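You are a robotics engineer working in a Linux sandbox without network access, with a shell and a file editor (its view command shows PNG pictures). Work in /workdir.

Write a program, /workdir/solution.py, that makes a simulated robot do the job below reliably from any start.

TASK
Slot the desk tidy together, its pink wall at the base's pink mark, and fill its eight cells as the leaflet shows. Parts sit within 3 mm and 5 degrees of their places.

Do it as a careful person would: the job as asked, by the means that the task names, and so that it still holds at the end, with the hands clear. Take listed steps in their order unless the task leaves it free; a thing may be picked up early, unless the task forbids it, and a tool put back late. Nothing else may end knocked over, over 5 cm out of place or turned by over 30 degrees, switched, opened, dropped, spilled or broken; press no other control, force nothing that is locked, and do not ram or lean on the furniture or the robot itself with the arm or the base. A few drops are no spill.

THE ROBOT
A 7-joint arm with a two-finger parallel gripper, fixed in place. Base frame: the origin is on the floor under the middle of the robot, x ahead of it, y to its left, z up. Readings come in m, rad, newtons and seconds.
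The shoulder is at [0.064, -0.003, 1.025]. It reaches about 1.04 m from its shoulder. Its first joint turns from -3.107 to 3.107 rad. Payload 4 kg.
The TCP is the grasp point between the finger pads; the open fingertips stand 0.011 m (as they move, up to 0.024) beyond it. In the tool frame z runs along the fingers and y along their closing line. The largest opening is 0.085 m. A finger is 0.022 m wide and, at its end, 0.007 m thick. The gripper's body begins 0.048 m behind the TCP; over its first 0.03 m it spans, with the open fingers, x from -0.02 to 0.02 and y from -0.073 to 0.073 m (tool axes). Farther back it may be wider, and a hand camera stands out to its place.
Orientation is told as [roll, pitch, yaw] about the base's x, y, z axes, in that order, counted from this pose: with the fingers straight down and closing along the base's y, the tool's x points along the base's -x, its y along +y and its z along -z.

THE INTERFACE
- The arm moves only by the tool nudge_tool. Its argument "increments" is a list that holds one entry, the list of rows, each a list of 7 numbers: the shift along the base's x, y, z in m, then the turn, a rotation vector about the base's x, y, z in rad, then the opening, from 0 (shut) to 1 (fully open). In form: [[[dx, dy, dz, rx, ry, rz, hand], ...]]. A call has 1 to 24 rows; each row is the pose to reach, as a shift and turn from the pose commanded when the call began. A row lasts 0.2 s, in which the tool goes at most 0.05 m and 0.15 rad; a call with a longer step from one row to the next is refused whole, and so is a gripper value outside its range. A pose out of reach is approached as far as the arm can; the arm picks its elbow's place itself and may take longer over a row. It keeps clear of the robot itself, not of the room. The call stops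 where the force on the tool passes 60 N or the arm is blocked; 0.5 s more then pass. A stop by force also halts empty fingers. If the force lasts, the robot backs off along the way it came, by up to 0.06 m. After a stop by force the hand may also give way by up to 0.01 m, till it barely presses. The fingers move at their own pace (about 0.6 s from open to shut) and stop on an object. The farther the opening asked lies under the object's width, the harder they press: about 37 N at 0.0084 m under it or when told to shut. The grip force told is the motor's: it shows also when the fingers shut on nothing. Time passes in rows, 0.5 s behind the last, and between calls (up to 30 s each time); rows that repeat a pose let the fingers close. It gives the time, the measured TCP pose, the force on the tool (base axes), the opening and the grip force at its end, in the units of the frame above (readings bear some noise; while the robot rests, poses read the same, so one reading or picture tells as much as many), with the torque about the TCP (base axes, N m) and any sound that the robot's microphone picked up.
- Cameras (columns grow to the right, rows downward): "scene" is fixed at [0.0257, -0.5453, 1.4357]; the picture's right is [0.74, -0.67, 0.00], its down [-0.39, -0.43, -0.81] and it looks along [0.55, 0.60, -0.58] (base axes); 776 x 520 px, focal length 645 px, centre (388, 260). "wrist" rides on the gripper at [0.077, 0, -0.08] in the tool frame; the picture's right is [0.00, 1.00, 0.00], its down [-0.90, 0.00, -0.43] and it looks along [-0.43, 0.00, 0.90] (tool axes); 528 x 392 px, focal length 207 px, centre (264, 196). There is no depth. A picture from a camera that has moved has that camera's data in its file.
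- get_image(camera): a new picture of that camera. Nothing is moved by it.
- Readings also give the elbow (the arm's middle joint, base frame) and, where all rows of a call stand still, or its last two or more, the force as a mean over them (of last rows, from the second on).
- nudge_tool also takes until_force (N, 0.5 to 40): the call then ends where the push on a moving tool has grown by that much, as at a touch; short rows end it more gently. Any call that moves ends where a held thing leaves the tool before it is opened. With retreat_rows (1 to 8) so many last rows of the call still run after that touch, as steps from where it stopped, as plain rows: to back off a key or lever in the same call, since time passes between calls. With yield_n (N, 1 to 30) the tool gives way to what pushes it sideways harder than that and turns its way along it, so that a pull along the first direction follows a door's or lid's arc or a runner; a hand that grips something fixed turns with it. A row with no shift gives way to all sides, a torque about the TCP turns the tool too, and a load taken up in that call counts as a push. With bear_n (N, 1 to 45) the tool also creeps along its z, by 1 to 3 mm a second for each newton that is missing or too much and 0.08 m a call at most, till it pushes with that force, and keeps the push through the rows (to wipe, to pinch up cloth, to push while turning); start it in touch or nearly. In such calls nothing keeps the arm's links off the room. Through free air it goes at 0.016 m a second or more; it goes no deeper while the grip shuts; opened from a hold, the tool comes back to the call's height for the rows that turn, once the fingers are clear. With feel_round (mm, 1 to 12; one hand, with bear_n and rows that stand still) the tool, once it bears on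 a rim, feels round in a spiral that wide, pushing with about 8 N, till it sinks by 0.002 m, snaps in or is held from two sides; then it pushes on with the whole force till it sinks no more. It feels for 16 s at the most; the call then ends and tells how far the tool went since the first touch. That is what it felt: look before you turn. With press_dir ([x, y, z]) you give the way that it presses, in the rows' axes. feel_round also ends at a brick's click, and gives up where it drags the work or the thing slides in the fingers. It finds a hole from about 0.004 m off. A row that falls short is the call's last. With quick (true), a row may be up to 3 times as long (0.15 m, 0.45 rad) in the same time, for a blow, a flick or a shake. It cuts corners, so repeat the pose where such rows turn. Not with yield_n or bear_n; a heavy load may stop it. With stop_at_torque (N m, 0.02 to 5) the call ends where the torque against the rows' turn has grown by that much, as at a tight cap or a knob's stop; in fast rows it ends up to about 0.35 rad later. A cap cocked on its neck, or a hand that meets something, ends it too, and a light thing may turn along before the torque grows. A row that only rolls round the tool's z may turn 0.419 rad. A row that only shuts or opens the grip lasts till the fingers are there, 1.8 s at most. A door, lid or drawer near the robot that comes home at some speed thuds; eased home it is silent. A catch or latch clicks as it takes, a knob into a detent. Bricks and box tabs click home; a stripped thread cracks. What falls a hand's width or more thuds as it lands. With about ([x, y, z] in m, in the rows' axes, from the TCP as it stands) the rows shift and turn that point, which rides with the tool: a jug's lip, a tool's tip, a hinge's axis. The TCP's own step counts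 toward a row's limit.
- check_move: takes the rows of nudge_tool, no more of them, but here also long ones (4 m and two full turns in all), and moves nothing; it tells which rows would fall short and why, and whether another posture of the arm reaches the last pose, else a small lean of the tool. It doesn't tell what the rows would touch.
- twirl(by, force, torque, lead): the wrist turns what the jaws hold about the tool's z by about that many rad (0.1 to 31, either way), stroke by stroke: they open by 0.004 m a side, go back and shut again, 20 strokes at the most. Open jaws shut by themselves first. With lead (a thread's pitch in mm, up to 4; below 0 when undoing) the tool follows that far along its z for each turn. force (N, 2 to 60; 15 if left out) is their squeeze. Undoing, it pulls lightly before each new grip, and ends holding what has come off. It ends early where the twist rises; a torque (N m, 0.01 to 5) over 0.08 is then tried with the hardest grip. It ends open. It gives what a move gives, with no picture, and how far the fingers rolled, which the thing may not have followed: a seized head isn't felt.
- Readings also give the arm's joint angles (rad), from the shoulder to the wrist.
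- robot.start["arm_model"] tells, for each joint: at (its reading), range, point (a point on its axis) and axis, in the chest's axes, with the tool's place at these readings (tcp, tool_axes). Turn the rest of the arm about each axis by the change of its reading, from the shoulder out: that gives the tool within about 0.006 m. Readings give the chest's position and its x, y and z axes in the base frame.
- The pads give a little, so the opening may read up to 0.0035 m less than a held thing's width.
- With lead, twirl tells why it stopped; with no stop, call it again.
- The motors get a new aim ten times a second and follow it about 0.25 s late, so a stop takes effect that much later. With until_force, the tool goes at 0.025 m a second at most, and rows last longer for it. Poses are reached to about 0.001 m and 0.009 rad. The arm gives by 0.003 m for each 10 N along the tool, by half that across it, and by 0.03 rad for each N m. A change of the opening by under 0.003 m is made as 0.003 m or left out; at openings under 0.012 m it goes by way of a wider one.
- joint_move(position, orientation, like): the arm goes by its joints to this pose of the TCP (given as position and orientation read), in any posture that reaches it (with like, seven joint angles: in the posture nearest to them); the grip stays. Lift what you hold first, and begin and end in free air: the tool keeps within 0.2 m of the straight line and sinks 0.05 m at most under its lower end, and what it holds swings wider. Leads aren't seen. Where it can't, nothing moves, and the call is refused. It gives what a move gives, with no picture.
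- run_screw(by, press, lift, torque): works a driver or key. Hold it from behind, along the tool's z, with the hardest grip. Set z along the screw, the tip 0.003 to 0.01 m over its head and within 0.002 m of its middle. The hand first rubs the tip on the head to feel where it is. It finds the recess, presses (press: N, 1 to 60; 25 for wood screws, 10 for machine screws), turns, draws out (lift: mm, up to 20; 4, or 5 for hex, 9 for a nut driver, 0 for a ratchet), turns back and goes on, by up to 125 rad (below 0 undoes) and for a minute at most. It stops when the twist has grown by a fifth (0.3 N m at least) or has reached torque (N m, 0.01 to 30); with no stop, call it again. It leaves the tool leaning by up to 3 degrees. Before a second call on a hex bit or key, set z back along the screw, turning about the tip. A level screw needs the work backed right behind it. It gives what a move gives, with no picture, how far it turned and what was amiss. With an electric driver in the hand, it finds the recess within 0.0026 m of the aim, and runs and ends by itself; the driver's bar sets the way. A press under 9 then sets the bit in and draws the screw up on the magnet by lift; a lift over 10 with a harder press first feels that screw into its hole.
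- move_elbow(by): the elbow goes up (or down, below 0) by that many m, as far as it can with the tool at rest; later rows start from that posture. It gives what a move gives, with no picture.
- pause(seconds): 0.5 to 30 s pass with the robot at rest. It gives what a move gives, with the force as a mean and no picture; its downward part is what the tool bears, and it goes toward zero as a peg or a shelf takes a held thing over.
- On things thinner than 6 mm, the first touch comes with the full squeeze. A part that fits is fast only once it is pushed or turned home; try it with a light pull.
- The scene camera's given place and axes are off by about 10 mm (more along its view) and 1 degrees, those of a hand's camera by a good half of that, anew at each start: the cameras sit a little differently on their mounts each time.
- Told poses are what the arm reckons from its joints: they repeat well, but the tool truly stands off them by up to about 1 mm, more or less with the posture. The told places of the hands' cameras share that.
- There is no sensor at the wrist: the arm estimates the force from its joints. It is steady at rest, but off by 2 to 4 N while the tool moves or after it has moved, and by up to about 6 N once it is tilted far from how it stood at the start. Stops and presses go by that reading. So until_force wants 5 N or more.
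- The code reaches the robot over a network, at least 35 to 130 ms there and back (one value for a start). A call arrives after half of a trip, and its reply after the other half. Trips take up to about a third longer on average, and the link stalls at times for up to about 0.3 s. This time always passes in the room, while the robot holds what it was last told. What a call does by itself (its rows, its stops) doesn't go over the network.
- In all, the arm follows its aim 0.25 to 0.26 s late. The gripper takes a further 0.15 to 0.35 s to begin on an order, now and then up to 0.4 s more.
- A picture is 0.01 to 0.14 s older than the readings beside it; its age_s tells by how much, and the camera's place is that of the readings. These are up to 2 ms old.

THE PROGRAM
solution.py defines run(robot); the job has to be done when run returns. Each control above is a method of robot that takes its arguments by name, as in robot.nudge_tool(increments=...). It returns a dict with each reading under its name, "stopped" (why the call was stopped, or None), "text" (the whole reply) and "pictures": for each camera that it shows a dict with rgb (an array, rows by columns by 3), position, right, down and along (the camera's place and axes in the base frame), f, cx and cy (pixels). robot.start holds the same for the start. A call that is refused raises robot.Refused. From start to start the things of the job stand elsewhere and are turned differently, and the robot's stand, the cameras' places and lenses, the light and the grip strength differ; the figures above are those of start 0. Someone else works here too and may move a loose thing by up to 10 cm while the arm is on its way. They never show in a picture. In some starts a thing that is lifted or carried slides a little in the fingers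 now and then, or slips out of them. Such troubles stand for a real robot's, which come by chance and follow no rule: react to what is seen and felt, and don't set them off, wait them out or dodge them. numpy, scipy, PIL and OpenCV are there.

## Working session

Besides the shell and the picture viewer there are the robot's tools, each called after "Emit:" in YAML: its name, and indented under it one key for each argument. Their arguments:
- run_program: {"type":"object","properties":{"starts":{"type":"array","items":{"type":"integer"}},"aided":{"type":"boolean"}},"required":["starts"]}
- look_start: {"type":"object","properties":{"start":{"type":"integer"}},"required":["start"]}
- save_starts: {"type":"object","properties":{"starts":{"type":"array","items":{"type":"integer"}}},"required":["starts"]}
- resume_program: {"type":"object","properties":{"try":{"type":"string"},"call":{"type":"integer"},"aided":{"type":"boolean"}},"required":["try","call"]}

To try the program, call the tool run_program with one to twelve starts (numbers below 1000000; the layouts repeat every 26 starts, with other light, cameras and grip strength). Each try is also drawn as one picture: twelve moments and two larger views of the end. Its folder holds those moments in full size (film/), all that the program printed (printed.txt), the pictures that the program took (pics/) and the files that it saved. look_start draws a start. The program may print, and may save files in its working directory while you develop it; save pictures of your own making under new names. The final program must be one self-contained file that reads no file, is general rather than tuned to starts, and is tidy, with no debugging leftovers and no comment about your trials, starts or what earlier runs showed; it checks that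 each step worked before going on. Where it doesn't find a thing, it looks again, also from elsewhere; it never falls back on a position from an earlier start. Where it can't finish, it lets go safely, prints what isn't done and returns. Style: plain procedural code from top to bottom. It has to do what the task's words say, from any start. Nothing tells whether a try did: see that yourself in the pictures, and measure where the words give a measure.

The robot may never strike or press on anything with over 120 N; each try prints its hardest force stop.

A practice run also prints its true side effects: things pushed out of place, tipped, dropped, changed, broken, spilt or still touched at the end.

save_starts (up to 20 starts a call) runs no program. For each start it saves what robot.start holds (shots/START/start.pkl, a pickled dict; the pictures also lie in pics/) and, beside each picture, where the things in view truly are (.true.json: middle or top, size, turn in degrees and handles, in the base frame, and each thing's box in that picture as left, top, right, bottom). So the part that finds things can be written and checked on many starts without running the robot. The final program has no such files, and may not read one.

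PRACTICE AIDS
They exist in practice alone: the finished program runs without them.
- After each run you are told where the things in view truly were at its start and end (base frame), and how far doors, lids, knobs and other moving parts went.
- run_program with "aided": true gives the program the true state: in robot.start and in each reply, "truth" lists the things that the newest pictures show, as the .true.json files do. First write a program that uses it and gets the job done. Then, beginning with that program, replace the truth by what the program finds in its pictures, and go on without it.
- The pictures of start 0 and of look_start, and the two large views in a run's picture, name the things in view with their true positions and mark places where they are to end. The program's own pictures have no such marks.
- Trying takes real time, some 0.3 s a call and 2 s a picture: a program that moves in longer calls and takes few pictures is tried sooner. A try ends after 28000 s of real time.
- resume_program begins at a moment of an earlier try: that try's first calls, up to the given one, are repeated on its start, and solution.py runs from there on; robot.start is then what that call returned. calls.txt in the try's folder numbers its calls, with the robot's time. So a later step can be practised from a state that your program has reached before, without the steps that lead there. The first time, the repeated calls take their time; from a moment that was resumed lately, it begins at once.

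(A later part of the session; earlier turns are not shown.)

```bash
cd /workdir && cat src/c_plan.py
```

```text
# ---------------------------------------------------------------- planning grips

SHOULDER, UPPER_ARM, FOREARM, WRIST = np.array([0.06, 0, 1.025]), 0.4208, 0.3143, 0.31
LONGEST_SPAN = 0.728
FULL_OPENING = 0.085
TALLEST = 0.115


def wrist_of(tool):
    return tool[:3, 3] - WRIST * tool[:3, 2] - SHOULDER


def to_numbers(tool):
    """Position, swing from upright, and the spin counted so that it never passes the last joint's stop."""
    swing = unit(np.cross((0, 0, -1), tool[:3, 2])) * np.radians(tilt(-tool[:3, 2]))
    spin, bearing = heading(Rotation.from_rotvec(-swing).apply(tool[:3, 0])), heading(wrist_of(tool))
    return np.r_[tool[:3, 3], swing[:2], np.radians(bearing + (spin - bearing + 180) % 360 - 180)]


def from_numbers(numbers):
    return twist(np.r_[numbers[:5], 0]) @ tool_pose((0, 0, 0), np.degrees(numbers[5]))


def between(start, end, step):
    """The poses from one to the other, at most a row apart."""
    a, b = to_numbers(start), to_numbers(end)
    count = int(max(np.linalg.norm(b[:3] - a[:3]) / step, np.linalg.norm(b[3:] - a[3:]) / 0.12)) + 1
    return [from_numbers(a + (b - a) * k / count) for k in range(1, count + 1)]


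def strain(tool):
    """How awkward the pose is for the arm with its elbow up; infinite if out of reach."""
    wrist = wrist_of(tool)
    span = np.linalg.norm(wrist)
    if not 0.275 < span <= LONGEST_SPAN or wrist[0] < 0.1:
        return np.inf
    across = unit(np.cross((0, 0, 1), wrist))
    dip = np.arccos((FOREARM ** 2 + span ** 2 - UPPER_ARM ** 2) / (2 * FOREARM * span))
    forearm = unit(wrist) * np.cos(dip) + np.cross(across, unit(wrist)) * np.sin(dip)
    bend = np.degrees(np.arccos(forearm @ tool[:3, 2]))
    hinge = unit(np.cross(forearm, tool[:3, 2]))
    roll = abs(np.degrees(np.arctan2(hinge @ tool[:3, 0], -hinge @ tool[:3, 1])))
    spin = abs(np.degrees(to_numbers(tool)[5]) - heading(wrist))
    if not 18 < bend < 110 or max(roll, spin) > 150 or hinge @ across < -0.55:
        return np.inf
    return (roll / 150) ** 2 + ramp(span, 0.7, LONGEST_SPAN) + ramp(span, 0.32, 0.275) + ramp(bend, 30, 18)


def drawn_in(tool):
    """The pose, shifted towards the robot if the arm is too short for it."""
    wrist = wrist_of(tool)
    excess = np.linalg.norm(wrist[:2]) - np.sqrt(LONGEST_SPAN ** 2 - wrist[2] ** 2) + 1e-6
    return shift(*(-max(excess, 0) * unit(wrist[:2])), 0) @ tool


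def known(w, *without):
    return [one for one in w.things if one.pose is not None and not any(one is o for o in without)]


def next_part(w):
    return next((one for one in w.things if not one.placed), None)


def ceiling(w):
    """The height above which the hand and its load pass over everything, even if a wall swings down in the grip."""
    tops = [apply(one.pose, one.corners)[:, 2].max() for one in known(w, w.held)]
    may_swing = w.held and w.held.is_wall and abs(w.grip[0, 3]) > 0.01
    return max([w.mat + TALLEST] + tops) + (0.074 if may_swing else 0.014)


def lowest(tool, load=np.zeros((0, 3))):
    """The lowest point of the hand and of the load, which is given in the tool's frame."""
    return apply(tool, np.vstack([hand_points(0.02), load]))[:, 2].min()


def raised(w, tool, load=np.zeros((0, 3))):
    return drawn_in(shift(0, 0, max(0, ceiling(w) - lowest(tool, load))) @ tool)


def standing(one):
    return tilt(one.pose[:3, 2]) < 30


def turns_of(one):
    """The turns about its upright that leave the thing looking the same."""
    return [turn('z', a) for a in range(0, 360, {'tube': 5, 'box': 90, 'long': 180, 'cross': 360}[one.kind])]


def level(one):
    """Rolls the model of a lying tube about its axis so that its y is level."""
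    if one.kind == 'tube' and not standing(one):
        one.pose = one.pose @ turn('z', heading(one.pose[2, :2]))


def make_grip(cost, tool, width, room=0.02, reach=None):
    """A way to hold a thing. The tool's poses, as it holds and as it reaches for it, are in the thing's frame."""
    return SimpleNamespace(cost=cost, tool=tool, reach=tool if reach is None else reach, width=width,
                           opening=min(round(width + room, 3), FULL_OPENING))


def upright_grips(one):
    """Grips from above, with which the thing can be put in its place."""
    if one.kind == 'long':
        return [make_grip((x / 24) ** 2 + lean / 40 + (27 - depth) / 12,
                          tool_pose((x * MM, 0, one.top + (24.5 - depth - lean / 20) * MM), 0, lean), one.width)
                for x in (0, -24, 24, -48) for lean in (0, 15, 30, 40, 50) for depth in (27, 19)]
    if one.kind == 'cross':
        return [make_grip(cost + lean / 20, tool_pose((x * MM, 0, z * MM), spin, lean), one.width)
                for x, z, cost in ((5.5, 60, 0), (21, 56, 4), (24, 57, 4), (27, 58, 4), (-24, 45, 5))
                for spin in (0, 180) for lean in (0, 10, 17, 24, 30)]
    back = shift(0, 0, 8 * MM - fingertip(one.width))
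    return [make_grip((32 - depth) / 12 + abs(lean) / 12 + cost,
                      tool_pose((0, 0, one.body - (depth - 8) * MM), 0, lean) @ back, one.width, room)
            for depth in (32, 27, 22, 18, 15) for lean in (0, 12, -12, 24, -24)
            for room, cost in ((0.02, 0), (0.008, 3), (0.005, 8))]


def side_grips(one, leans, shares=(0.65, 0.5, 0.8)):
    """Grips on an item that lies, at some shares of its height."""
    return [make_grip(k / 4 + (14 - depth) / 6 + abs(share - 0.6) * 3,
                      tool_pose((0, 0, share * one.body), 0, lean) @ shift(0, 0, depth * MM - fingertip(one.width)),
                      one.width)
            for k, lean in enumerate(leans) for depth in (13, 9, 6) for share in shares]


def edge_grips(one, edge, places, leans=(0, 30), angles=(0, 20, -20, 35, -35, 50, -50)):
    """Grips on an edge of a wall that leans, or lies with room for a finger under that edge.

    If the fingers come at an angle, one of them meets the edge first and tips the wall towards the other.
    """
    grips = []
    for angle, depth in itertools.product(angles, (14, 10)):
        side, slant, gap = np.sign(angle), np.radians(abs(angle)), 10 - 0.14 * abs(angle)
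        opening = gap + (6 + gap + depth * np.sin(slant)) / np.cos(slant) + abs(angle) / 12
        tipped = shift(0, 3 * side * MM, 0) @ turn('x', angle) @ shift(0, side * (gap - opening / 2) * MM, 0)
        for x, spin, lean in itertools.product(places, (0, 180), leans):
            tool = tool_pose((x * MM, 0, -depth * MM), spin, lean) @ shift(0, 0, -fingertip(one.width))
            grips.append(make_grip((x / 24) ** 2 + lean / 30 + abs(angle) / 30 + (14 - depth), edge @ tool, one.width,
                                   (opening - 6) * MM, edge @ tipped @ tool))
    return grips


def places_along(one):
    """Where along a wall it may be gripped, in mm from its middle."""
    return (0, 24, -24, 44, -44) + ((72, -72) if one.kind == 'long' else (54, -54))


def span_grips(one):
    """Grips on a wall that lies flat, with the fingertips at its top and lower edges, or at the sides of a tab."""
    spans, slope = [], np.degrees(np.arcsin(one.top_edge[2, 0]))
    for x in places_along(one):
        tab = 9 * MM * (abs(x) == 72)
        top, width = (apply(one.top_edge, np.array([(x + dx) * MM, 0, 0]))[2] + tab for dx in (0, 11))
        spans.append((abs(x) / 30, shift(x * MM, 0, top / 2 - tab) @ turn('y', -slope / 2), width))
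        if tab:
            spans.append((5, shift(x * MM, 0, -12.5 * MM) @ turn('y', 90), 24 * MM))
    grips, slants = [], itertools.product((0, 25, -25), (0, 16, -16))
    for (cost, middle, width), face, spin, (lean, side), room in itertools.product(spans, (90, -90), (0, 180), slants,
                                                                                   (0.016, 0.008)):
        depth = 2.5 * MM + np.sin(np.radians(abs(side))) * (width / 2 + 0.01)
        tool = middle @ turn('x', face) @ tool_pose((0, 0, 0), spin, lean, side) @ shift(0, 0, depth - fingertip(width))
        grips.append(make_grip(cost + abs(lean) / 25 + abs(side) / 8 + 0.016 / room, tool, width, room))
    return grips


def short_of_seat(one, tool):
    """How far above its seat a cross wall has to be let go if the fingers would meet the middle long wall."""
    fingers = apply(tool, hand_points(0.006))
    return max(0, 0.0535 - fingers[np.abs(fingers[:, 0]) < 0.004, 2].min(initial=1)) if one.kind == 'cross' else 0


def slight_opening(one):
    return round(one.width + (0.01 if one.is_wall else 0.005), 3)


def best_station(w, one, poses, tool, opening, obstacles, wanted):
    """Of some poses of the thing, each with a cost, the one that suits this pose of the tool best: (cost, pose)."""
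    best, load = (np.inf, None), apply(inverse(tool), one.corners)
    usable = [(cost + 3 * abs((p @ tool)[2, 1]) + strain(p @ tool), p) for cost, p in poses
              if abs((p @ tool)[2, 1]) < 0.8 and (p @ tool)[2, 2] < -0.45]
    for cost, p in sorted(usable, key=lambda u: u[0]):
        if cost >= best[0]:
            break
        gap = clearance(w, apply(p @ tool, hand_points(opening)), obstacles)
        if gap > 0.3 * wanted:
            cost += 4 * ramp(gap, wanted, 0.3 * wanted) ** 2 + strain(shift(0, 0, 0.04) @ p @ tool) / 2
            cost += strain(raised(w, p @ tool, load)) / 2
            best = min(best, (cost, p), key=lambda b: b[0])
    return best


def imagine(record, **changes):
    return SimpleNamespace(**{**vars(record), **changes})


def set_back(slope, one):
    """The slope, moved back if the thing lies in it, for that shows how much room there is."""
    face = slope.hull[slope.hull[:, 0].argmin()]
    gap = (apply(inverse(slope.pose) @ one.pose, one.corners) @ face[:3] + face[3]).min()
    return imagine(slope, pose=shift(np.clip(0.008 - gap, 0, 0.05), 0, 0) @ slope.pose)


def obstacles_of(w, one):
    return known(w, one, *w.ignored) + [set_back(o, one) if o.kind == 'slope' else o for o in w.scenery]


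def plan(w, one, grips, goals, seating=False):
    """The best way to take the thing to one of the goals, or None. After grips that missed, others get a chance."""
    level(one)
    obstacles, least, way = obstacles_of(w, one), np.inf, None
    starts = [(0, one.pose @ t) for t in turns_of(one)]
    for grip in grips:
        grip.cost += 2 * one.misses * w.random.random()
    for grip in sorted(grips, key=lambda g: g.cost):
        if grip.cost >= least or not goals:
            break
        wanted = 0.009 if grip.opening > slight_opening(one) else 0.004
        effort, start = best_station(w, one, starts, grip.reach, grip.opening, obstacles, wanted)
        if grip.cost + effort < least:
            if seating:
                short = short_of_seat(one, grip.tool)
                tool = shift(0, 0, short + 0.004 * bool(short)) @ grip.tool
                more, goal = best_station(w, one, goals, tool, slight_opening(one), obstacles, 0.005)
            else:
                more, goal = best_station(w, one, goals, grip.tool, grip.opening, obstacles, 0.012)
            if grip.cost + effort + more < least:
                least = grip.cost + effort + more
                way = SimpleNamespace(start=start, grip=grip, goal=goal, action='seat' if seating else 'carry')
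    return way


def seats_of(w, one):
    return [(0, w.base.pose @ one.seat @ t) for t in turns_of(one)]


def room_around(things, clouds=()):
    """A map of the table that tells how far each spot is from the things and from some clouds of points."""
    bare = np.ones(GRID.shape[:2], np.uint8)
    for points in [apply(one.pose, one.corners) for one in things] + list(clouds):
        cv2.fillConvexPoly(bare, cv2.convexHull(cells_of(points)), 0)
    return cv2.distanceTransform(bare, cv2.DIST_L2, 5) * CELL


def mat_places(w, one, rest, yaws=range(0, 360, 30)):
    """Poses, each with a cost, in which the thing has room on the mat when it rests so. The far strip is cramped."""
    waiting = [o for o in known(w, one) if o is next_part(w) or (o.is_wall and not o.placed)]
    room = np.minimum(room_around(known(w, one) + w.scenery[2:], w.reserved), room_around(waiting) - 0.02)
    room *= beyond_mat(w, GRID) < -0.008
    rest = rest @ pose(-one.middle)
    rest, places = shift(0, 0, w.mat - apply(rest, one.corners)[:, 2].min()) @ rest, []
    for yaw in yaws:
        shape = stamp([one.corners], turn('z', yaw) @ rest, 2 * int(one.radius / CELL) + 3) > 0
        gaps = cv2.erode(room, shape.astype(np.uint8))[::14, ::14]
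        for spot, gap in zip(GRID[::14, ::14][gaps > 0.015], gaps[gaps > 0.015]):
            cost = 3 * ramp(gap, 0.07, 0.015) + 2 * np.linalg.norm(spot - one.pose[:2, 3])
            cost += 3 * ramp(spot[0] - w.scenery[0].pose[0, 3], 0.05, 0.12)
            places.append((cost, shift(*spot, 0) @ turn('z', yaw) @ rest))
    return places


def rack_places(w, one):
    """Poses, each with a cost, in which a wall lies flat on a rack and its top edge juts out."""
    balance = np.array([0.005, 0, 0.027]) if one.kind == 'cross' else np.array([0, 0, 0.5 * one.top - 0.004])
    body, others, places = points_on(one.pieces, 8 * MM), known(w, one, *w.ignored), []
    for rack, x, yaw, face in itertools.product(w.scenery[2:], (0, -0.034, 0.034), range(0, 360, 90), (90, -90)):
        place = rack.pose @ shift(x, 0, rack.top + one.width / 2) @ turn('z', yaw) @ turn('x', face) @ pose(-balance)
        if clearance(w, apply(place, body), others) > 0.008:
            places.append((np.linalg.norm(place[:3, 3] - one.pose[:3, 3]) + 4 * (rack.top < 0.02), place))
    return places


def onward(w, one, places, grips):
    """The places from which the thing can be taken on with one of the grips, with what that costs."""
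    scenes = [(0, obstacles_of(w, one))]
    if one.is_wall:
        scenes.append((8, [o for o in known(w, one) if o.is_wall or o.placed] + w.scenery))
    rated = [(min(extra + best_station(w, one, [place], g.reach, g.opening, obstacles, 0.012)[0]
                  for g in grips for extra, obstacles in scenes), place[1]) for place in places]
    return [place for place in rated if place[0] < np.inf]


def plan_seat(w, one):
    """A plan to put the standing part in its seat."""
    return plan(w, one, upright_grips(one), seats_of(w, one), seating=True) if standing(one) else None


def plan_stand(w, one):
    """A plan to set the thing upright on the bare mat, a wall about the way round that it goes in."""
    if one.is_wall:
        grips = (upright_grips(one) if standing(one) else []) + edge_grips(one, one.top_edge, places_along(one))
        return plan(w, one, grips, mat_places(w, one, np.eye(4), range(-90, 91 if one.kind == 'cross' else 270, 30)))
    grips = upright_grips(one) if standing(one) else side_grips(one, (-45, -55, -37))
    return plan(w, one, grips, mat_places(w, one, np.eye(4)))


def plan_lay_item(w, one):
    """A plan to lay the item on the mat so that it can be set upright from there."""
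    grips = side_grips(one, (90, -90, 105, -105, 75, -75, 120, -120, 135, -135), (0.65, 0.5, 0.8, 0.25))
    places = [(cost, p @ turn('z', a)) for cost, p in mat_places(w, one, turn('y', 90)) for a in (0, 180)]
    then = [SimpleNamespace(reach=turn('z', a) @ g.reach, opening=g.opening)
            for g in side_grips(one, [-45])[3:4] for a in (0, 180)]
    return plan(w, one, grips, onward(imagine(w, scenery=w.scenery[1:]), one, places, then))


def plan_lay_wall(w, one):
    """A plan to lay the wall on a rack so that it can be set upright from there."""
    places = onward(w, one, rack_places(w, one), edge_grips(one, one.top_edge, [0], [0], (50, -50)))
    slanted = [(cost + 2, shift(0, 0, 0.003) @ place @ about(one.middle, turn('x', angle)))
               for cost, place in places for angle in (-16, 16)]
    return plan(w, one, span_grips(one), places + slanted)


def plan_topple(w, one):
    """A plan to take a wall by its lower edge, which points up, and let it lie down on the mat."""
    grips = edge_grips(one, turn('x', 180), places_along(one)[:5])
    grips += edge_grips(one, shift(0, 0, -9 * MM) @ turn('x', 180), places_along(one)[5:])
    return plan(w, one, grips, mat_places(w, one, turn('x', 142)))


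def push_grips(one, spot, ahead):
    """Ways to set the shut fingers against a spot on a fallen wall's edge, to push it in a level direction."""
    grips, local = [], inverse(one.pose)
    for spin, lean in [(0, 0)] + list(itertools.product((90, 180, 270), (0, 20, 35))):
        tool = tool_pose(spot - 0.012 * ahead, heading(ahead) + spin, lean) @ shift(0, 0, -fingertip(0))
        tool = shift(0, 0, spot[2] - MM - lowest(tool)) @ tool
        grips.append(make_grip(lean / 20 + strain(tool), local @ tool, 0, 0, local @ pose(-0.008 * ahead) @ tool))
    return grips


def pushed_places(w, one, ahead):
    """Poses, each with a cost, to which a fallen wall can be pushed on the mat before it meets something."""
    body = apply(one.pose, points_on(one.pieces, 6 * MM))
    gaps = [(other, min(clearance(w, body, [other]), 0.003) - MM) for other in obstacles_of(w, one)]
    for distance in np.arange(0.01, 0.11, 0.01):
        pushed = body + distance * ahead
        if beyond_mat(w, pushed).max() > max(beyond_mat(w, body).max(), 0) + MM or any(
                clearance(w, pushed, [other]) < gap for other, gap in gaps):
            return
        yield distance / 0.03, pose(distance * ahead) @ one.pose


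def plan_push(w, one, aimed=True):
    """A plan to push a fallen wall to where it can be taken, or if not aimed, just to somewhere else."""
    then, options = edge_grips(one, one.top_edge, places_along(one), [0]) + span_grips(one)[::6], []
    for edge in [] if standing(one) else one.pose @ one.edges:
        ahead = -unit(edge[:3, 2] * (1, 1, 0))
        places = list(pushed_places(w, one, ahead))[1:]
        places = onward(w, one, places, then) if aimed else [(9 * w.random.random(), p) for _, p in places]
        options += [(cost + grip.cost, grip, p) for grip in push_grips(one, edge[:3, 3], ahead) for cost, p in places]
    for _, grip, goal in sorted(options, key=lambda option: option[0]):
        tools = [shift(0, 0, 0.003) @ tool for tool in between(one.pose @ grip.reach, goal @ grip.tool, 0.01)]
        hand = np.vstack([apply(tool, hand_points(0)) for tool in [one.pose @ grip.reach] + tools])
        if max(map(strain, tools)) < np.inf and clearance(w, hand, obstacles_of(w, one)) > 0.004:
            return SimpleNamespace(start=one.pose, grip=grip, goal=goal, action='push')
    return None


def plan_aside(w, one):
    return plan_stand(w, one) or (None if one.is_wall else plan_lay_item(w, one))


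def plan_item(w, one):
    return plan_seat(w, one) or (plan_stand if standing(one) else plan_aside)(w, one)


def in_the_way(w, one, planner, walls_too):
    """Loose things without which the planner finds a way, each with the spaces that this way needs."""
    loose = sorted((o for o in known(w, one) if not o.placed and (walls_too or not o.is_wall)),
                   key=lambda o: clearance(w, apply(o.pose, o.middle)[None], [one])
                   + 0.1 * np.linalg.norm(o.pose[:3, 3] - one.pose[:3, 3]))
    if not planner(imagine(w, ignored=loose), one):
        return
    items, walls = [o for o in loose if not o.is_wall], [o for o in loose if o.is_wall]
    for ignored in [[o] for o in items[:4]] + [items] + [[o] + items for o in walls[:2]] + [loose] * walls_too:
        way = planner(imagine(w, ignored=ignored), one)
        if way:
            spaces = [apply(tool, hand_points(way.grip.opening))
                      for tool in (way.start @ way.grip.reach, way.goal @ way.grip.tool)]
            spaces = [points[points[:, 2] < w.mat + TALLEST] for points in spaces]
            spaces.append(apply(way.goal, points_on(one.pieces, 8 * MM)))
            needed = min(0.008, clearance(w, np.vstack(spaces), []))
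            yield from ((other, spaces) for other in ignored if clearance(w, np.vstack(spaces), [other]) < needed)


def plan_clearing(w, one, planner, walls_too, depth=2):
    """A plan for the thing, or else one to clear another out of its way: (thing, plan or None)."""
    way = planner(w, one)
    for other, spaces in in_the_way(w, one, planner, walls_too) if depth and not way else []:
        cleared = plan_clearing(imagine(w, reserved=w.reserved + spaces), other, plan_aside, walls_too, depth - 1)
        if cleared[1]:
            return cleared
    return one, way


def plan_next(w, one):
    """The next move that brings the part nearer to its seat. The awkward ways wait until it has been seen well."""
    planners = [plan_seat, plan_stand, plan_lay_wall, plan_topple, plan_push] if one.is_wall else [plan_item]
    for walls_too, planner in itertools.product((False, True), planners if one.moves > 1 else planners[:1]):
        moved, way = plan_clearing(w, one, planner, walls_too)
        if way:
            return moved, way
    return one, plan_push(w, one, aimed=False) if one.is_wall and one.moves > 2 else None
```

```bash
cd /workdir && cat src/d_motion.py src/e_find.py
```

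```text
# ---------------------------------------------------------------- moving

HOME = tool_pose((0.52, 0.1, 1.08), 0)
ELBOW_UP = [0.2, 0.5, 0, 1.3, 0, 1.3, 0]
FINGERS_DOWN = np.diag([-1, 1, -1])


class Setback(Exception):
    """A step didn't work; the message says how."""


def measured(w):
    return pose(w.reply['position'], Rotation.from_euler('xyz', w.reply['orientation']).as_matrix() @ FINGERS_DOWN)


def rows_for(w, poses):
    return [[[*map(float, p[:3, 3] - w.aim[:3, 3]), *map(float, untwist(p @ inverse(w.aim))[3:]),
              float(w.opening / FULL_OPENING)] for p in poses]]


def forget(one):
    one.last_seen, one.pose, one.placed = one.pose, None, False


def check_grip(w):
    if w.held and w.reply['grip_width'] < w.way.grip.width - 0.004:
        lost, w.held = w.held, None
        lost.pose = measured(w) @ inverse(w.grip)
        forget(lost)
        raise Setback(f'the {lost.name} slipped out of the fingers')


def drive(w, waypoints, touch=None, step=0.035):
    """Goes through the poses in straight lines, until a touch of so many N. Tells whether it got there."""
    poses = [p for a, b in zip([w.aim] + waypoints, waypoints) for p in between(a, b, step)]
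    guard = {'until_force': touch} if touch else {}
    for k in range(0, len(poses), 22):
        batch = poses[k:k + 22]
        w.reply = w.robot.nudge_tool(increments=rows_for(w, batch + batch[-1:]), **guard)
        arrived = not w.reply['stopped'] and is_near(batch[-1], measured(w), 0.02, 0.08)
        w.aim = batch[-1] if arrived else measured(w)
        check_grip(w)
        if not arrived:
            return False
    return True


def move(w, waypoints, touch=None):
    """A move through free air. What it misses of the last pose is made up for."""
    arrived = drive(w, waypoints, touch)
    if arrived and not is_near(waypoints[-1], measured(w), 0.0015, 0.015):
        w.aim = measured(w)
        arrived = drive(w, waypoints[-1:], touch)
    if not arrived:
        raise Setback('the arm stopped short')
    w.aim = w.aim @ twist(0.3 * untwist(inverse(w.aim) @ measured(w)))


def set_opening(w, opening, expected=None):
    """Moves the fingers and waits for them. Tells whether they came to the expected width."""
    w.opening = opening
    for _ in range(3):
        w.reply = w.robot.nudge_tool(increments=rows_for(w, [w.aim] * 2))
        if abs(w.reply['grip_width'] - (expected or opening)) < 0.003:
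            return True
    return False


def swing_home(w):
    """Goes by the joints, high above the table, into the posture with the elbow up."""
    w.reply = w.robot.joint_move(position=HOME[:3, 3].tolist(), like=ELBOW_UP,
                                 orientation=Rotation.from_matrix(HOME[:3, :3] @ FINGERS_DOWN).as_euler('xyz').tolist())
    w.aim = measured(w)


def load_of(w):
    """The held thing's corners in the tool's frame."""
    return apply(inverse(w.grip), w.held.corners) if w.held else np.zeros((0, 3))


def upright_path(w, tool, more=0.0):
    """From the pose straight up until the hand and its load are above everything."""
    rise = raised(w, tool, load_of(w))[2, 3] - tool[2, 3] + more
    return [drawn_in(shift(0, 0, z) @ tool) for z in np.linspace(0, rise, int(rise / 0.03) + 2)]


def travel(w, goal):
    """Goes up, across above everything, and down to the pose."""
    up, down = upright_path(w, w.aim), upright_path(w, goal)[::-1]
    across = [raised(w, p, load_of(w)) for p in between(up[-1], down[0], 0.034)]
    move(w, up[1:] + across + down[1:])


def hover(w, tool):
    """Goes to where the hand and its load are above everything, straight over the pose."""
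    travel(w, raised(w, tool, load_of(w)))


def look(w):
    view = make_view(w.robot.get_image(camera='wrist')['pictures']['wrist'], w.reply['grip_width'])
    w.offsets.append(view.told[:3, 3] - w.reply['position'])
    if w.held:
        w.held.pose = tool_of(w, view) @ inverse(w.grip)
    return view


# ---------------------------------------------------------------- finding things

# Tool poses to look from: x and y from what is looked at, height, spin, lean and side.
CLOSE_LOOKS = [(-0.04, 0, 0.9, 0, 0, 0), (0, -0.02, 0.9, -80, 0, 0), (-0.03, 0.02, 0.9, -30, -15, 20),
               (-0.04, -0.03, 0.9, 20, 25, -20), (0, 0.02, 0.9, 80, 0, 0)]
ROUND_LOOKS = [(0, -0.04, 0.92, -80, 0, 0), (0.04, 0, 0.92, 0, 0, 0), (-0.14, 0, 0.92, 0, 20, 0),
               (0, 0.04, 0.92, 80, 0, 0)]
WIDE_LOOKS = [(-0.03, 0.22, 1.0, 20, 15, 0), (-0.16, 0.32, 1.02, 10, 0, 0), (-0.15, 0.02, 1.04, 0, 0, 0),
              (-0.16, -0.3, 1.02, -10, 0, 0), (-0.03, -0.38, 1.0, -10, 10, 0), (-0.03, -0.2, 1.0, -10, 10, 0)]
TABLE, MAT, BASE_TOP = 0.74, 0.746, 0.761
TIDY_SEEN = 0.4


def make_parts():
    """All parts in the leaflet's order, each with its seat in the base's frame."""
    parts = []
    for colour, height, x in (('pink', 40, -48), ('yellow', 52, 0), ('teal', 64, 48)):
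        parts.append(make_long_wall(colour, height))
        parts[-1].seat = shift(x * MM, 0, 0) @ turn('z', 90)
    for number, y in enumerate((0, 96, -96, 48, -48)):
        parts.append(make_cross_wall(number + 1))
        parts[-1].seat = shift(0, y * MM, 0)
    items = {one.colour: one for one in make_items()}
    for colour, x, y in (('green', 24, 72), ('orange', 24, 24), ('purple', 24, -24), ('blue', 24, -72),
                         ('black', -24, 24), ('red', -24, 72), ('yellow', -24, -24), ('teal', -24, -72)):
        parts.append(items[colour])
        parts[-1].seat = shift(x * MM, y * MM, 0)
    return parts


def make_scenery(w, middle, depth, length):
    """The mat, a slope that keeps the hand off what stands behind the mat, and the walls' racks."""
    mat = thing('mat', 'mat', 'wood', [block('wood', (-depth / 2, depth / 2), (-length / 2, length / 2), (-6, 0))])
    slope = thing('slope', 'slope', 'wood', [piece('wood', [(depth / 2 + x, y, z) for y in (-900, 900)
                                                            for x, z in ((-45, -100), (400, -100), (400, 640))])])
    mat.pose = slope.pose = middle
    scenery = [mat, slope]
    for one in known(w):
        if one.is_wall:
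            ends, height = ((-45, 45), 22) if one.kind == 'long' else ((-31, 41), 16)
            scenery.append(thing('rack', 'rack', 'wood', [block('wood', ends, (-11.5, 11.5), (0, height))]))
            scenery[-1].pose = shift(*one.pose[:2, 3], w.mat) @ turn('z', heading(one.pose[:, 0]))
    return scenery


def lookouts(w, spot, looks):
    """The tool poses for these looks at a spot, as far as the arm gets to them."""
    tools = [raised(w, tool_pose((spot[0] + x, spot[1] + y, height), *angles)) for x, y, height, *angles in looks]
    return [tool for tool in tools if strain(tool) < np.inf]


def look_from(w, tools):
    views = []
    for tool in tools:
        travel(w, tool)
        views.append(look(w))
    return views


def spot_base(w):
    """Looks for the base from high up, from one place after another."""
    for x, y in ((0, 0), (0.06, -0.15), (0.06, 0.15), (-0.1, -0.3), (-0.1, 0.3)):
        views = look_from(w, [shift(x, y, 0) @ HOME])
        w.offset = w.offsets[-1]
        if find_base(w, views, w.base, BASE_TOP) > 0.4:
            w.base.pose = shift(*w.base.pose[:2, 3], BASE_TOP) @ turn('z', heading(w.base.pose[:, 0]))
            return views
    raise Setback('the base was not found')


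def get_bearings(w):
    """Finds the base, learns from it how the camera sits and sees colours, and finds all the parts."""
    swing_home(w)
    w.mount, w.balance = MOUNT, np.ones(3)
    views = spot_base(w)
    balance_colours(w, views, w.base)
    for place in CLOSE_LOOKS:
        views += look_from(w, lookouts(w, w.base.pose[:, 3], [place]))
        calibrate(w, views, w.base, (12, 8, 4, 3, 2))
    balance_colours(w, views, w.base)
    wide = look_from(w, lookouts(w, w.base.pose[:, 3], WIDE_LOOKS))
    w.offset = np.mean(w.offsets, axis=0)
    if calibrate(w, views + wide, w.base, (6, 4, 3, 2, 2)) < 0.4:
        raise Setback('the camera could not be calibrated on the base')
    w.table, w.mat = TABLE + w.base.pose[2, 3] - BASE_TOP, MAT + w.base.pose[2, 3] - BASE_TOP
    w.scenery = make_scenery(w, *find_mat(w, views[:1] + wide))
    locate(w, views[:1] + wide, 0.2, any_pose=False)
    w.scenery = make_scenery(w, *find_mat(w, views[:1] + wide))
    w.base.placed = True


def overlaps(one, others):
    """Whether the thing's core reaches into another thing."""
    core = apply(one.pose, one.middle + np.linspace(0, 0.7, 5)[:, None, None] * (one.corners - one.middle))
    for other in others:
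        heights = apply(inverse(other.pose), core.reshape(-1, 3)) @ other.planes[:, :3].T + other.planes[:, 3]
        if (np.maximum.reduceat(heights, other.firsts, axis=1) < 0).mean(0).sum() > (0.3 if one.is_wall else 0.1):
            return True
    return False


def best_free(w, one, results):
    """The best rated of the poses in which no other thing is in its place: (rating, pose)."""
    best = (0.0, None)
    for rating, one.pose in results:
        if rating > best[0] and not overlaps(one, known(w, one)):
            best = (rating, one.pose)
    one.pose = None
    return best


def locate(w, views, least, any_pose):
    """Searches the views for all things whose place isn't known, and takes what is rated well enough."""
    for _, group in itertools.groupby([o for o in w.things if o.pose is None], lambda o: (o.kind, o.colour)):
        group = list(group)
        starts = guesses(w, views, group[0], known(w), 2 + 2 * len(group))
        starts += [w.base.pose @ o.seat for o in group if o.moves]
        results = search(w, views, group[0], known(w), starts + [o.last_seen for o in group if o.last_seen is not None])
        for one in group:
            rating, place = best_free(w, one, results)
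            for enough in (0.55, 0.55) if one.is_wall else (0.4,):
                if any_pose and rating < enough:
                    hunted = best_free(w, one, hunt(w, views, one, known(w)))
                    rating, place = hunted if hunted[0] > 1.3 * rating else (rating, place)
            one.pose = place if rating > least else None
            if not any_pose and one.pose is None:
                one.last_seen = w.base.pose if place is None else place
        places = sorted((o.pose for o in group if o.pose is not None),
                        key=lambda p: np.linalg.norm(p[:3, 3] - w.base.pose[:3, 3]))
        for one, place in itertools.zip_longest(group, places):
            one.pose = place


def notice_moved(w, views):
    """Forgets the places of the loose things that the views don't show there any more, and gives these things."""
    seen = [(one, *coverage(w, nearest_views(w, views, one, len(views)), one, known(w, one)))
            for one in known(w) if not one.placed and one.doubts < 3]
    moved = [one for one, share, pixels in seen if pixels > 300 and share < 0.25]
    for one in moved:
        one.doubts += 1
        forget(one)
    return moved


def survey(w, one):
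    """Looks for a lost thing: round about where it was, then all over the table, never twice from the same places."""
    move(w, upright_path(w, w.aim)[1:])
    set_opening(w, FULL_OPENING)
    aside, views = w.random.uniform(-0.025, 0.025, 4), []
    for centre, looks, least in ((one.last_seen, ROUND_LOOKS, 0.35), (w.base.pose, WIDE_LOOKS, 0.2)):
        if centre is not None and one.pose is None:
            views += look_from(w, lookouts(w, centre[:, 3] + aside, looks))
            refit_tidy(w, views)
            notice_moved(w, views)
            locate(w, views, least, any_pose=True)
    one.last_seen = None


def move_tidy(w, place):
    """Takes the base, with all that is on it, to be at this pose."""
    motion = place @ inverse(w.base.pose)
    for one in w.things:
        if one.placed:
            one.pose = motion @ one.pose


def refit_tidy(w, views, spans=(8, 5, 3, 2)):
    """Follows the base and the parts on it, which may have been pushed a little. Gives the share of borders found."""
    frame = [one for one in w.things if one.placed and one.kind not in ('box', 'tube')]
    copies = [imagine(one) for one in frame]
    share = fit(w, views, copies, known(w, *frame), slack_of(3, 3, 0.1, yaw=1.5), spans, w.base.pose)
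    if share > TIDY_SEEN:
        move_tidy(w, copies[0].pose)
    return share


def refind_tidy(w, views):
    """Follows the base and the parts on it however far they have been pushed, by the long walls if there are any."""
    before, walls = w.base.pose, [one for one in w.things if one.placed and one.kind == 'long']
    marks = [apply(one.seat, one.corners) for one in walls] or [p.corners for p in w.base.pieces[1:]]
    evidence = layer(w, views, [one.colour for one in walls] or ('hole', 'pink'), before[2, 3] + 0.03 * bool(walls))
    yaws, tried = heading(before[:, 0]) + np.arange(-45, 46, 3), []
    for guess in [before] + propose(evidence, marks, shift(0, 0, before[2, 3]), yaws, 4, 0.004):
        move_tidy(w, guess)
        tried.append((refit_tidy(w, views, (12, 8, 5, 3, 2, 2)), w.base.pose))
    share, place = max(tried, key=lambda t: t[0])
    move_tidy(w, place if share > TIDY_SEEN else before)


def refit_held_item(w, view):
    """Finds how the item sits in the fingers. It is taken to have slid only as far as that fits the picture better."""
    one, tool, best = w.held, tool_of(w, view), (0.0, 0.0, None)
    for favour, slack, slides in (
            (1.5, slack_of(0.5, 0.3, 0.5, 0.3, 0.3, 0.5), [(0, 0, 0)]),
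            (1.3, slack_of(0.7, 0.3, 3, 0.3, 0.4, 0.6), [(0, 0, 0), (0, 5, 0), (0, 10, 0)]),
            (1.0, slack_of(3, 0.3, 3, 0.3, 4, 0.6), [(0, 0, 0), (6, 0, 0), (-6, 0, 0), (0, 4, 7), (0, 4, -7)])):
        starts = [tool @ shift(x * MM, 0, z * MM) @ turn('y', pivot) @ inverse(w.grip) for x, z, pivot in slides]
        rating = best_fit(w, [view], one, known(w, one), starts, slack, (10, 6, 4, 3, 2), tool)
        best = max((favour * rating, rating, one.pose), best, key=lambda b: b[0])
    _, rating, one.pose = best
    return rating


def refit_held_wall(w, view):
    """Finds how the wall sits in the fingers. It is seen edge on, with a step in brightness at each crease."""
    one, eye, pinch, hand = w.held, camera_of(w, view)[:3, 3], w.grip[:3, 3], make_hand(0.012)
    hand.pose, rays = tool_of(w, view), apply(one.pose, one.creases) - eye
    creases = one.creases[cast([one, hand], eye, unit(rays))[0] > np.linalg.norm(rays, axis=1) - 0.001]
    steps = np.linalg.norm(cv2.Sobel(cv2.blur(np.log(shade(w, view, 'rgb') + 40), (5, 1)), -1, 0, 1, ksize=1), axis=2)
    steps = (steps / (cv2.dilate(steps, np.ones((5, 1))) + 0.05)) ** 2
    along, down, pivot = np.mgrid[-3.5:3.6:0.25, -2:10:1 / 3, -7:7.1:0.25].reshape(3, -1)
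    turns = Rotation.from_rotvec(np.outer(np.radians(pivot), (0, 1, 0))).as_matrix()
    slides = np.column_stack([along, 0 * along, -down]) * MM
    spots = (creases - pinch) @ turns.transpose(0, 2, 1) + pinch + slides[:, None]
    evidence = sample(steps, project(w, view, apply(one.pose, spots)))
    doubt = np.minimum((along / 0.8) ** 2 + (down / 0.6) ** 2 + (pivot / 0.25) ** 2,
                       13 + (along / 1.2) ** 2 + ((down - 4.5) / 2) ** 2 + (pivot / 3) ** 2)
    best = (12 * evidence.sum(1) - doubt).argmax()
    one.pose = one.pose @ pose(slides[best]) @ about(pinch, turn('y', pivot[best]))
    return evidence[best].sum() / max(len(creases), 1)


def refit_held(w, view):
    """Brings the grip up to date. Gives a rating."""
    rating = refit_held_wall(w, view) if w.held.is_wall else refit_held_item(w, view)
    if rating > 0.15:
        w.grip = inverse(w.held.pose) @ tool_of(w, view)
    return rating


def refit_loose(w, views, one):
    """Finds exactly where a thing rests whose place is roughly known. Gives a rating by the last view."""
    tried = []
    for one.pose in [one.pose, one.pose @ turn('z', 180)][:2 if one.kind == 'cross' else 1]:
        tried.append((settle(w, views, one, known(w, one), (10, 6, 4, 3, 2)), one.pose))
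    best = max(tried, key=lambda t: t[0])[1]
    return best_fit(w, views[-1:], one, known(w, one), [best], slack_of(0.3, 0.3, 0.3, 0.1, 0.1, 0.3), (2,))
```

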